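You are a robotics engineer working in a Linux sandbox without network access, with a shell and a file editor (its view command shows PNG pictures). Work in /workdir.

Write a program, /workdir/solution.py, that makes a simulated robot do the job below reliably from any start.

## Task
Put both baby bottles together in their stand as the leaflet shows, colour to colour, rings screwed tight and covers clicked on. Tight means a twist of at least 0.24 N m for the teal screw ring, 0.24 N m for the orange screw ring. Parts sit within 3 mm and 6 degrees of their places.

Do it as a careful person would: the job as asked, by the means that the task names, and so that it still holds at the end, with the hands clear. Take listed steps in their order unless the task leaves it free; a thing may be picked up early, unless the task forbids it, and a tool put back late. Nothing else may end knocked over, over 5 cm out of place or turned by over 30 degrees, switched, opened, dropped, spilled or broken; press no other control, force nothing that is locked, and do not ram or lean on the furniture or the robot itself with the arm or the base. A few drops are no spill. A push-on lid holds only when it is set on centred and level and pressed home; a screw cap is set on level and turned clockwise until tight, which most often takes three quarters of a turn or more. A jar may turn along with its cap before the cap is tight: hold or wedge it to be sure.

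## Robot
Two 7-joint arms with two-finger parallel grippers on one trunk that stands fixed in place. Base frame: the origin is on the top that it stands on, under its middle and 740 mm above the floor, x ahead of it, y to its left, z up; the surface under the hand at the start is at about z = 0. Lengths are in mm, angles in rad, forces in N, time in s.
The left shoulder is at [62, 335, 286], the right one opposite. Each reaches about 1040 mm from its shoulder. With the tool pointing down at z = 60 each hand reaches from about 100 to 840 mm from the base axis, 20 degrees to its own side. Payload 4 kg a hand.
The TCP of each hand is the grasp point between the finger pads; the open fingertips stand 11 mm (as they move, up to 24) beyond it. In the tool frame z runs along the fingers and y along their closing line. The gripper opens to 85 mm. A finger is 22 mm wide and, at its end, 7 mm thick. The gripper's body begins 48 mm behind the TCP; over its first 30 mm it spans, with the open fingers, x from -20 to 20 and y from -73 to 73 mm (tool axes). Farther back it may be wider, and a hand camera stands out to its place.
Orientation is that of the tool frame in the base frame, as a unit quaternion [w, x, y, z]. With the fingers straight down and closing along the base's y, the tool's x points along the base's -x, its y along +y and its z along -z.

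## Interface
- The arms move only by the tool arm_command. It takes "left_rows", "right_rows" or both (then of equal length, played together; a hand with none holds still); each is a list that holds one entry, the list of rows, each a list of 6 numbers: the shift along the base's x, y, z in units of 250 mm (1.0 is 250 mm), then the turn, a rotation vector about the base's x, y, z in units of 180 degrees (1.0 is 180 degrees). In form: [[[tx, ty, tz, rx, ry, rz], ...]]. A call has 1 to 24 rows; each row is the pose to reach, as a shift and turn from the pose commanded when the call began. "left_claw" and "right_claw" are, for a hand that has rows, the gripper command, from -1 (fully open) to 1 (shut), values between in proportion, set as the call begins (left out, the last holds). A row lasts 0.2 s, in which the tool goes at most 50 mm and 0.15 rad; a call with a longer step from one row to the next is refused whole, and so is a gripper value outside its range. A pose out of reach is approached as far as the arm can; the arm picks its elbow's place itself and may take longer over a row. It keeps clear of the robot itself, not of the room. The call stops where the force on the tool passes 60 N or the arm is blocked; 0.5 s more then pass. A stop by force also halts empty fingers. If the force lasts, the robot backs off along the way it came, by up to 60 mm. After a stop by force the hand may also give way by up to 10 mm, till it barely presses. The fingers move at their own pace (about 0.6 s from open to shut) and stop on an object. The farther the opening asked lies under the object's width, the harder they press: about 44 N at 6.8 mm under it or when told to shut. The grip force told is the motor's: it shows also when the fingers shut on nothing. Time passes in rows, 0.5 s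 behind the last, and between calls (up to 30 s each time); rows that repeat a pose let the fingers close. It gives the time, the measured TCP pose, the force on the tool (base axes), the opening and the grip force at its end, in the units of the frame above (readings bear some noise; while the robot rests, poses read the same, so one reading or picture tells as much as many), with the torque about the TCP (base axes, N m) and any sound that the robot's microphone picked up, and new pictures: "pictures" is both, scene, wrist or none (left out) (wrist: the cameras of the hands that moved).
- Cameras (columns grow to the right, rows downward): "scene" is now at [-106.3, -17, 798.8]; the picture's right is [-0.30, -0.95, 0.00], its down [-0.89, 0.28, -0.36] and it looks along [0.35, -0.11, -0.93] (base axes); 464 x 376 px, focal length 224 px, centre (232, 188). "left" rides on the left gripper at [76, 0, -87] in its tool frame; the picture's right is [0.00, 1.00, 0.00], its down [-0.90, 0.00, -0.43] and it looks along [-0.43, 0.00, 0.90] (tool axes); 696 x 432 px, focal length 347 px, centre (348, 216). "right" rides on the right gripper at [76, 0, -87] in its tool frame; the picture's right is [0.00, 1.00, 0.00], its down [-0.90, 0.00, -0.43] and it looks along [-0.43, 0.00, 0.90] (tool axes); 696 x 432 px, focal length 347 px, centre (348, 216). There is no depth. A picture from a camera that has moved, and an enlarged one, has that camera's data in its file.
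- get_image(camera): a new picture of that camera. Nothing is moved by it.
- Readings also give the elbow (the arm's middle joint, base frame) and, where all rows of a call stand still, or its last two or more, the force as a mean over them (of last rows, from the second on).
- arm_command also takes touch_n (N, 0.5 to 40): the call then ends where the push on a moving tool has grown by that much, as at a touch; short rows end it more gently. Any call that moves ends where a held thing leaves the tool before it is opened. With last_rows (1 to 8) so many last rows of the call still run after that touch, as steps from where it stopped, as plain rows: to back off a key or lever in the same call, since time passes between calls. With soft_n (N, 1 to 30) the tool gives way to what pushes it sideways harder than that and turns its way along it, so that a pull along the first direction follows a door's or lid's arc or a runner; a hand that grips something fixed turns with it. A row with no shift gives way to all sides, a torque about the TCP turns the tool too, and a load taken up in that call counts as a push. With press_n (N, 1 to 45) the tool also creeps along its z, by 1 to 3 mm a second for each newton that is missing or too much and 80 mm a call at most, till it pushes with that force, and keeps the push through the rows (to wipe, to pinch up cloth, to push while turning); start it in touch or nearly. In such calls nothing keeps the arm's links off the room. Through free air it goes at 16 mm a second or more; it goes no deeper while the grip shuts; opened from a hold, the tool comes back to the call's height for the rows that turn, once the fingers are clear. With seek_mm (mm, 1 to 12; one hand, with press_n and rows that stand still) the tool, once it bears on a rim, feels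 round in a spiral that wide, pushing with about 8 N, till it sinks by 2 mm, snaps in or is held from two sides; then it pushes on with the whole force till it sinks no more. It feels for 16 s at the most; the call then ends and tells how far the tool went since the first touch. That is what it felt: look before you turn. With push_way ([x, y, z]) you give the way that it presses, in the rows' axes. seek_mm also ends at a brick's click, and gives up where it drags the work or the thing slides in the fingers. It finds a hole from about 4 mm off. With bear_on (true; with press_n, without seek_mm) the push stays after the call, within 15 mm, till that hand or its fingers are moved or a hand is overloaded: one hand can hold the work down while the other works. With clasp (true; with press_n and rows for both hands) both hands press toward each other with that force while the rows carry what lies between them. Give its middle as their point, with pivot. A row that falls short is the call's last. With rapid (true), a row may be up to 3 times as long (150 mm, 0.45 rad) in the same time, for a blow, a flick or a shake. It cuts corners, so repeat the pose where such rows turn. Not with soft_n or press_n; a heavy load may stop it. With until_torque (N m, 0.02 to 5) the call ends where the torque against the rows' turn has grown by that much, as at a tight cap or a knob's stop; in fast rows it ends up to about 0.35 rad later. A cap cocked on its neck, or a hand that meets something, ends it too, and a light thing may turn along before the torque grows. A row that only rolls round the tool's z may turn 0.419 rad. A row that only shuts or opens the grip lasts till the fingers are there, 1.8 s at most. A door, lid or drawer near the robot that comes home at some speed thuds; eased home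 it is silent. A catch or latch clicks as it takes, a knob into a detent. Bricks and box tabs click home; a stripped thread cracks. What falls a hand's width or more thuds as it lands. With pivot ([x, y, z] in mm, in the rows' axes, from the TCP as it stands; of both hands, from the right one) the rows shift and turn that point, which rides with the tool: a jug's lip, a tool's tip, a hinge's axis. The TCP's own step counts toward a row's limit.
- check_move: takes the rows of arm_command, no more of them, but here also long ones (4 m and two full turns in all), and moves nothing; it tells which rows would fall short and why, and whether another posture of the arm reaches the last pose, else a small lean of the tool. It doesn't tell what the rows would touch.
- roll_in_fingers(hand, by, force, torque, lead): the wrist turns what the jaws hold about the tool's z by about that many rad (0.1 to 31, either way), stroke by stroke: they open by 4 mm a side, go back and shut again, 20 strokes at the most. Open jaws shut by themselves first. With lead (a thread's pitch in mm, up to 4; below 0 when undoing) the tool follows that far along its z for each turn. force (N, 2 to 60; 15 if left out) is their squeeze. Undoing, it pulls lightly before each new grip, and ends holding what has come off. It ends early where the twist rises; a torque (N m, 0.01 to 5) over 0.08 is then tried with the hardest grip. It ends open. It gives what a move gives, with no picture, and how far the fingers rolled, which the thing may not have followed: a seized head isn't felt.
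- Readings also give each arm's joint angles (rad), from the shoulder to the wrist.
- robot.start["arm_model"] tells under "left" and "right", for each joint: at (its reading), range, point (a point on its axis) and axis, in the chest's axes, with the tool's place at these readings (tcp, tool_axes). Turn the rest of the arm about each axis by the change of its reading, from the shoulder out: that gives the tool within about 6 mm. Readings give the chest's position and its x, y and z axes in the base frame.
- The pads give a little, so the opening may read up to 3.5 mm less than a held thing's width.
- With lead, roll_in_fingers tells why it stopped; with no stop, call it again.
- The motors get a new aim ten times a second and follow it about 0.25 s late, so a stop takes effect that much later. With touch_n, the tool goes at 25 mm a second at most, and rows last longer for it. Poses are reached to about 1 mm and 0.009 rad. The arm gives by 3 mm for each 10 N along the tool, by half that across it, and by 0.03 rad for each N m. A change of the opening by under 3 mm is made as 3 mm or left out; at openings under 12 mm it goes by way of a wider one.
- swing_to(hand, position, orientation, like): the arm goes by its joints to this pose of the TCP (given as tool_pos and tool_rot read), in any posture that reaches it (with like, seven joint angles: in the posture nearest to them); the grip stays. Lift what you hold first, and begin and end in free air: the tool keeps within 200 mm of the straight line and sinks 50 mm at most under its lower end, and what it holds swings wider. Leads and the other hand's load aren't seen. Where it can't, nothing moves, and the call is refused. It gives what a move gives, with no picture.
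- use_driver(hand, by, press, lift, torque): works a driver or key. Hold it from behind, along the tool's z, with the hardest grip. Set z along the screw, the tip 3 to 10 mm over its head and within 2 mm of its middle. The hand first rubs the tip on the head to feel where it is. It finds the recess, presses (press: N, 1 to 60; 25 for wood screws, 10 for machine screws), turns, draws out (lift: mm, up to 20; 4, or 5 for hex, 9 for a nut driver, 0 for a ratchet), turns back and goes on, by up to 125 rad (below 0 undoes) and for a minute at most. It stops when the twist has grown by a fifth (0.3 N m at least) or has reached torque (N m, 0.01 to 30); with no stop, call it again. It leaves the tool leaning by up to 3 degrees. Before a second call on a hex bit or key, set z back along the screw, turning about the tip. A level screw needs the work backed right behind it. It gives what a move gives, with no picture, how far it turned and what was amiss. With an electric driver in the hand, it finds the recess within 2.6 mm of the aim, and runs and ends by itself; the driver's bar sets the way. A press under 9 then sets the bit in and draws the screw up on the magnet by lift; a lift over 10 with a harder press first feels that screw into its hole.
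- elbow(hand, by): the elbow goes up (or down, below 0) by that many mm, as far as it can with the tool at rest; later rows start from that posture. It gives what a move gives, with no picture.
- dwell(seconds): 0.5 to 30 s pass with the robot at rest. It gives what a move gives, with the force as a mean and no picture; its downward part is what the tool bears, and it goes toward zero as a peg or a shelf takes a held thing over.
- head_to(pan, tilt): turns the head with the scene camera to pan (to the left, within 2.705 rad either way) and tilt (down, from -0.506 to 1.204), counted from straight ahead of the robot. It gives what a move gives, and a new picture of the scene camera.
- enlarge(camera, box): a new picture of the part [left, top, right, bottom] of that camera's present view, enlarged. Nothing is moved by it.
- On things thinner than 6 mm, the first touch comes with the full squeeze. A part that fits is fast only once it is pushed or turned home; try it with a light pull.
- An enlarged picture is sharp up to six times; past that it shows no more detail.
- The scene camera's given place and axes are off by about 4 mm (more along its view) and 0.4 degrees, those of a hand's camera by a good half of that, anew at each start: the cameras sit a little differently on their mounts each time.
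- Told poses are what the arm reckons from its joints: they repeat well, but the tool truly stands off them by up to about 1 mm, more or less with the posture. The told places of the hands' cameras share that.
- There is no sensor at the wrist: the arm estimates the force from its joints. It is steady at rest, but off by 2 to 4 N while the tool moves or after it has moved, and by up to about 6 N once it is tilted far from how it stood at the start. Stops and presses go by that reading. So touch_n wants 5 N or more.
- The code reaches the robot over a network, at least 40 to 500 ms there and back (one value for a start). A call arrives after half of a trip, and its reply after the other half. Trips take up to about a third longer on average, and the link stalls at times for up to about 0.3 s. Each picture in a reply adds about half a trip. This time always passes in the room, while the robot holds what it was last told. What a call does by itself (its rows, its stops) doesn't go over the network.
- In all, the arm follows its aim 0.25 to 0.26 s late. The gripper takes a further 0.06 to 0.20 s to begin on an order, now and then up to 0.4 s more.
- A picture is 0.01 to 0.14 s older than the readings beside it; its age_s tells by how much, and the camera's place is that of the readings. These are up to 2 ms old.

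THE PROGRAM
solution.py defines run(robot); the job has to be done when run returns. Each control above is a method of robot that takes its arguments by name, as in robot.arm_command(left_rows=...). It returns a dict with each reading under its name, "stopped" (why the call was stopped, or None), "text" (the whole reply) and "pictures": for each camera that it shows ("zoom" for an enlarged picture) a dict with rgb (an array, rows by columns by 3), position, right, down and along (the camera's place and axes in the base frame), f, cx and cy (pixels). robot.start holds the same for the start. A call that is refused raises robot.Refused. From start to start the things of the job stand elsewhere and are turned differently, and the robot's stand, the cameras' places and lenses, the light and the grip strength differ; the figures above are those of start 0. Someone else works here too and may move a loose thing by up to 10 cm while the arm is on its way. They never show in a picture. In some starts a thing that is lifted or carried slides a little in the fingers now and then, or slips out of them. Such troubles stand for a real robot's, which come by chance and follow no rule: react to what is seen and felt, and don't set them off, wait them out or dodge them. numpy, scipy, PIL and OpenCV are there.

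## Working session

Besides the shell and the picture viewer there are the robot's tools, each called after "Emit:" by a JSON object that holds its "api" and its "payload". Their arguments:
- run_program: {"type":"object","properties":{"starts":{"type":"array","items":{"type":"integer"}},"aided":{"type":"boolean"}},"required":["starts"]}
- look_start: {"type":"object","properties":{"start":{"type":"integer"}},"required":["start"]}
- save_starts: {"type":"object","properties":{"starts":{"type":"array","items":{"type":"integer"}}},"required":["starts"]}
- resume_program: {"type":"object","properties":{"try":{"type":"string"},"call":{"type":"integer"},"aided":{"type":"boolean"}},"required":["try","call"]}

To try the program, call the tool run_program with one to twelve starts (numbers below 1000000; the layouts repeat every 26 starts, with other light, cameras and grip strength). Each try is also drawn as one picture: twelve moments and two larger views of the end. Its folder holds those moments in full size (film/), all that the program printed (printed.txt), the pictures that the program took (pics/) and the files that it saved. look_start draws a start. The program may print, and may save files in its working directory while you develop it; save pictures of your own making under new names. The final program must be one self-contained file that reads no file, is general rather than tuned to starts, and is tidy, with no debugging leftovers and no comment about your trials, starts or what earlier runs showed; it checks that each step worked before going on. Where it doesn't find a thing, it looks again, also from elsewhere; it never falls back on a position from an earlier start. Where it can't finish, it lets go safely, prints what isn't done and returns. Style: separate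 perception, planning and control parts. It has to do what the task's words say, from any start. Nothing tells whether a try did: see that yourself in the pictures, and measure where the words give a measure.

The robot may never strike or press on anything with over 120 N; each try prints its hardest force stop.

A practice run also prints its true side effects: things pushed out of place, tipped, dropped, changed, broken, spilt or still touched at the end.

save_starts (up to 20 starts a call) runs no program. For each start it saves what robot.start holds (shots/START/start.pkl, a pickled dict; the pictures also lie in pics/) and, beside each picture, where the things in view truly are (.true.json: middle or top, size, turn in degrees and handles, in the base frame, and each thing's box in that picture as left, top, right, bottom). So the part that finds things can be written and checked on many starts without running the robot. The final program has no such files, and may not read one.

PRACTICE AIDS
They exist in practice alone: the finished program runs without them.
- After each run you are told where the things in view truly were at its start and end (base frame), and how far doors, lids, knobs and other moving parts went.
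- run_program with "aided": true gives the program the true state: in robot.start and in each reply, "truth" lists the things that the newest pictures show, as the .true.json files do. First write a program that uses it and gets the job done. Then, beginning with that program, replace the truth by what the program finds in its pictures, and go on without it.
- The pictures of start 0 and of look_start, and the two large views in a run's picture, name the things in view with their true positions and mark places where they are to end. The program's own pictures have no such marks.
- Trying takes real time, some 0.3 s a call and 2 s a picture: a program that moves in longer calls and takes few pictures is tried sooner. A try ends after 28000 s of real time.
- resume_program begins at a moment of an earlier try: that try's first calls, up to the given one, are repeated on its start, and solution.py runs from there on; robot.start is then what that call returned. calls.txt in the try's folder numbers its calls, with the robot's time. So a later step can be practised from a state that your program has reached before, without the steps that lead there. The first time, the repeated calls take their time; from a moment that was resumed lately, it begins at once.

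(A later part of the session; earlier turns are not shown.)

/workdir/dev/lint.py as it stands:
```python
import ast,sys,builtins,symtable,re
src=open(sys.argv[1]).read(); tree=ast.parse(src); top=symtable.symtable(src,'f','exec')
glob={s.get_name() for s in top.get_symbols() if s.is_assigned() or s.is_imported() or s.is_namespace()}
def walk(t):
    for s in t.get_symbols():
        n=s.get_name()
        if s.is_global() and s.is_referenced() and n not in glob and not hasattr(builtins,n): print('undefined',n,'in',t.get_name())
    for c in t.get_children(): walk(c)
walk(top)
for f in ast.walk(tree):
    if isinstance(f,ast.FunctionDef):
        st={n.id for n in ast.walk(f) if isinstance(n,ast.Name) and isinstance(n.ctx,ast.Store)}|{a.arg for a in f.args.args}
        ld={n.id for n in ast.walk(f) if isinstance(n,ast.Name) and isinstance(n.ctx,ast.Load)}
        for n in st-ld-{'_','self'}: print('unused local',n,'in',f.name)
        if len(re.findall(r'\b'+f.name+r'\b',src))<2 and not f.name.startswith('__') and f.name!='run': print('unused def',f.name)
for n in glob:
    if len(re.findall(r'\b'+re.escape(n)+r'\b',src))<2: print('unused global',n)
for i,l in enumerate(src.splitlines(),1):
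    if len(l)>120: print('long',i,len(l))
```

View /workdir/view/v.png

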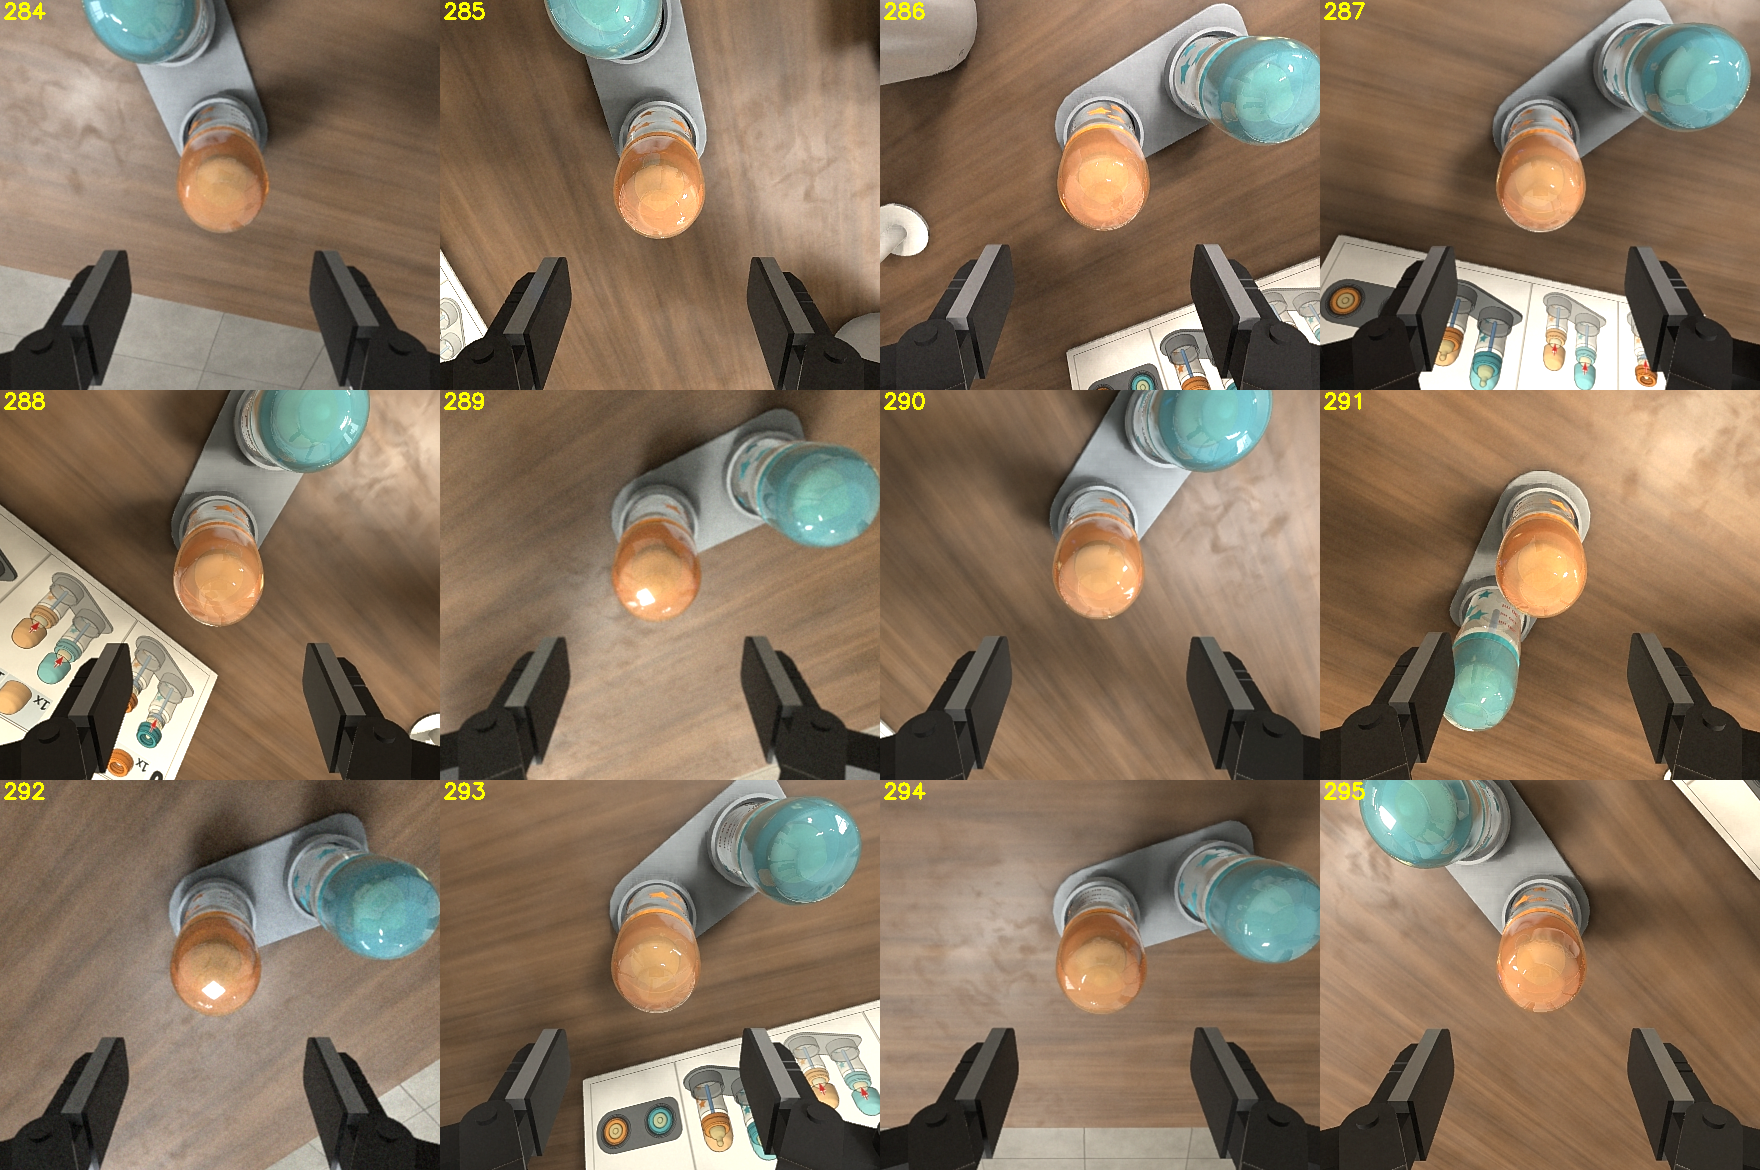

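View /workdir/view/w.png

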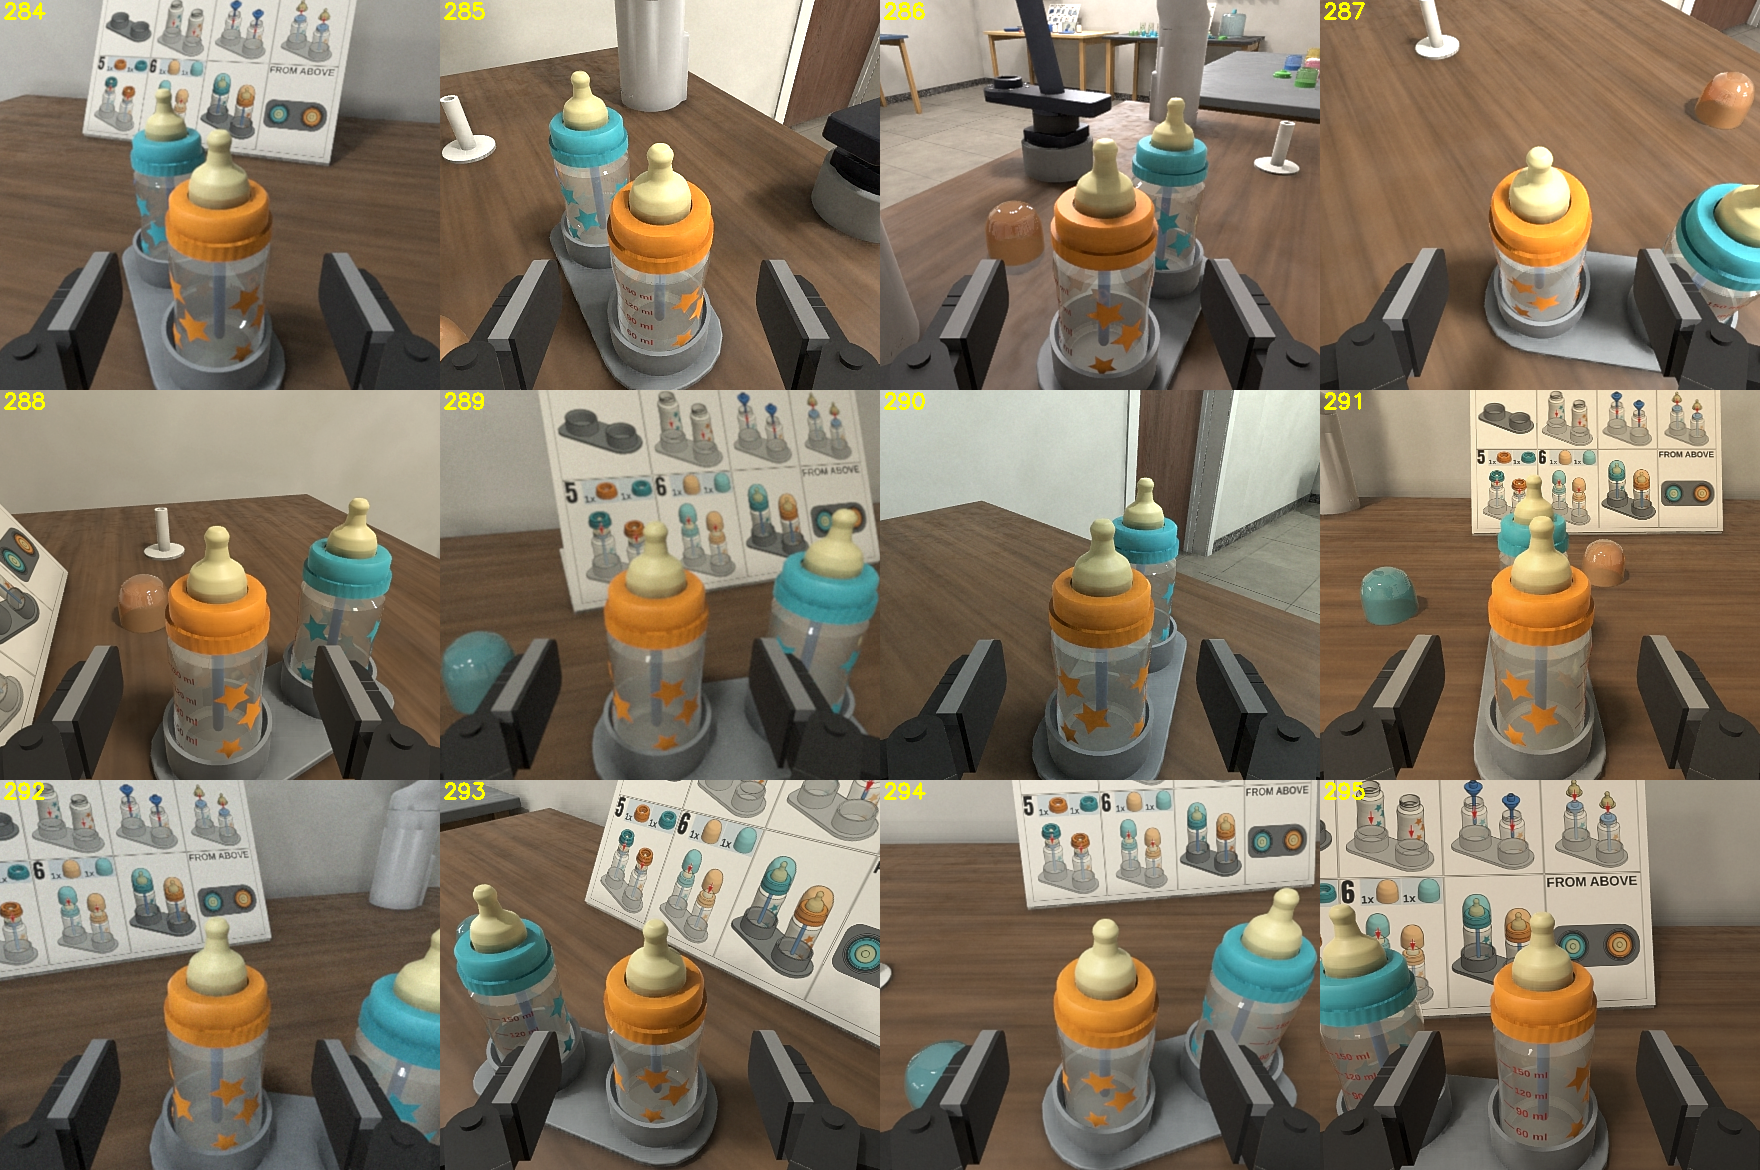

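```bash
cd /workdir; cmp solution.py runs/045_start295/solution.py && cmp solution.py runs/042_start272/solution.py && echo "same file as in all 24 tries"; python dev/lint.py solution.py; grep -nE "DEBUG|truth|open\(|pickle|imwrite|np\.save|np\.load|__import__" solution.py; grep -nE "^(import|from) " solution.py; grep -hv "in place\|put together\|took a twist" runs/042_*/printed.txt runs/045_*/printed.txt; grep -ho "twist of [0-9.]*" runs/042_*/printed.txt runs/045_*/printed.txt | sort | sed -n '1p;$p'
```

```text
same file as in all 24 tries
6:from contextlib import contextmanager
7:from copy import copy
8:from dataclasses import dataclass, field, replace
10:import cv2
11:import numpy as np
12:from scipy import ndimage
13:from scipy.spatial.transform import Rotation
727 s: the teal ring took only -0.07 N m
1062 s: the teal ring took only -0.28 N m
189 s: the orange bottle has slipped in or out of the left hand
802 s: the vent has slipped in or out of the right hand
812 s: the vent has slipped in or out of the right hand
816 s: the vent has slipped in or out of the right hand
820 s: the vent has slipped in or out of the right hand
257 s: the teat slipped out of the right hand
346 s: the teat slipped out of the right hand
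770 s: the teal cover slipped out of the left hand
373 s: the teat slipped out of the right hand
369 s: the fingers missed the vent
twist of 0.34
twist of 0.99
```

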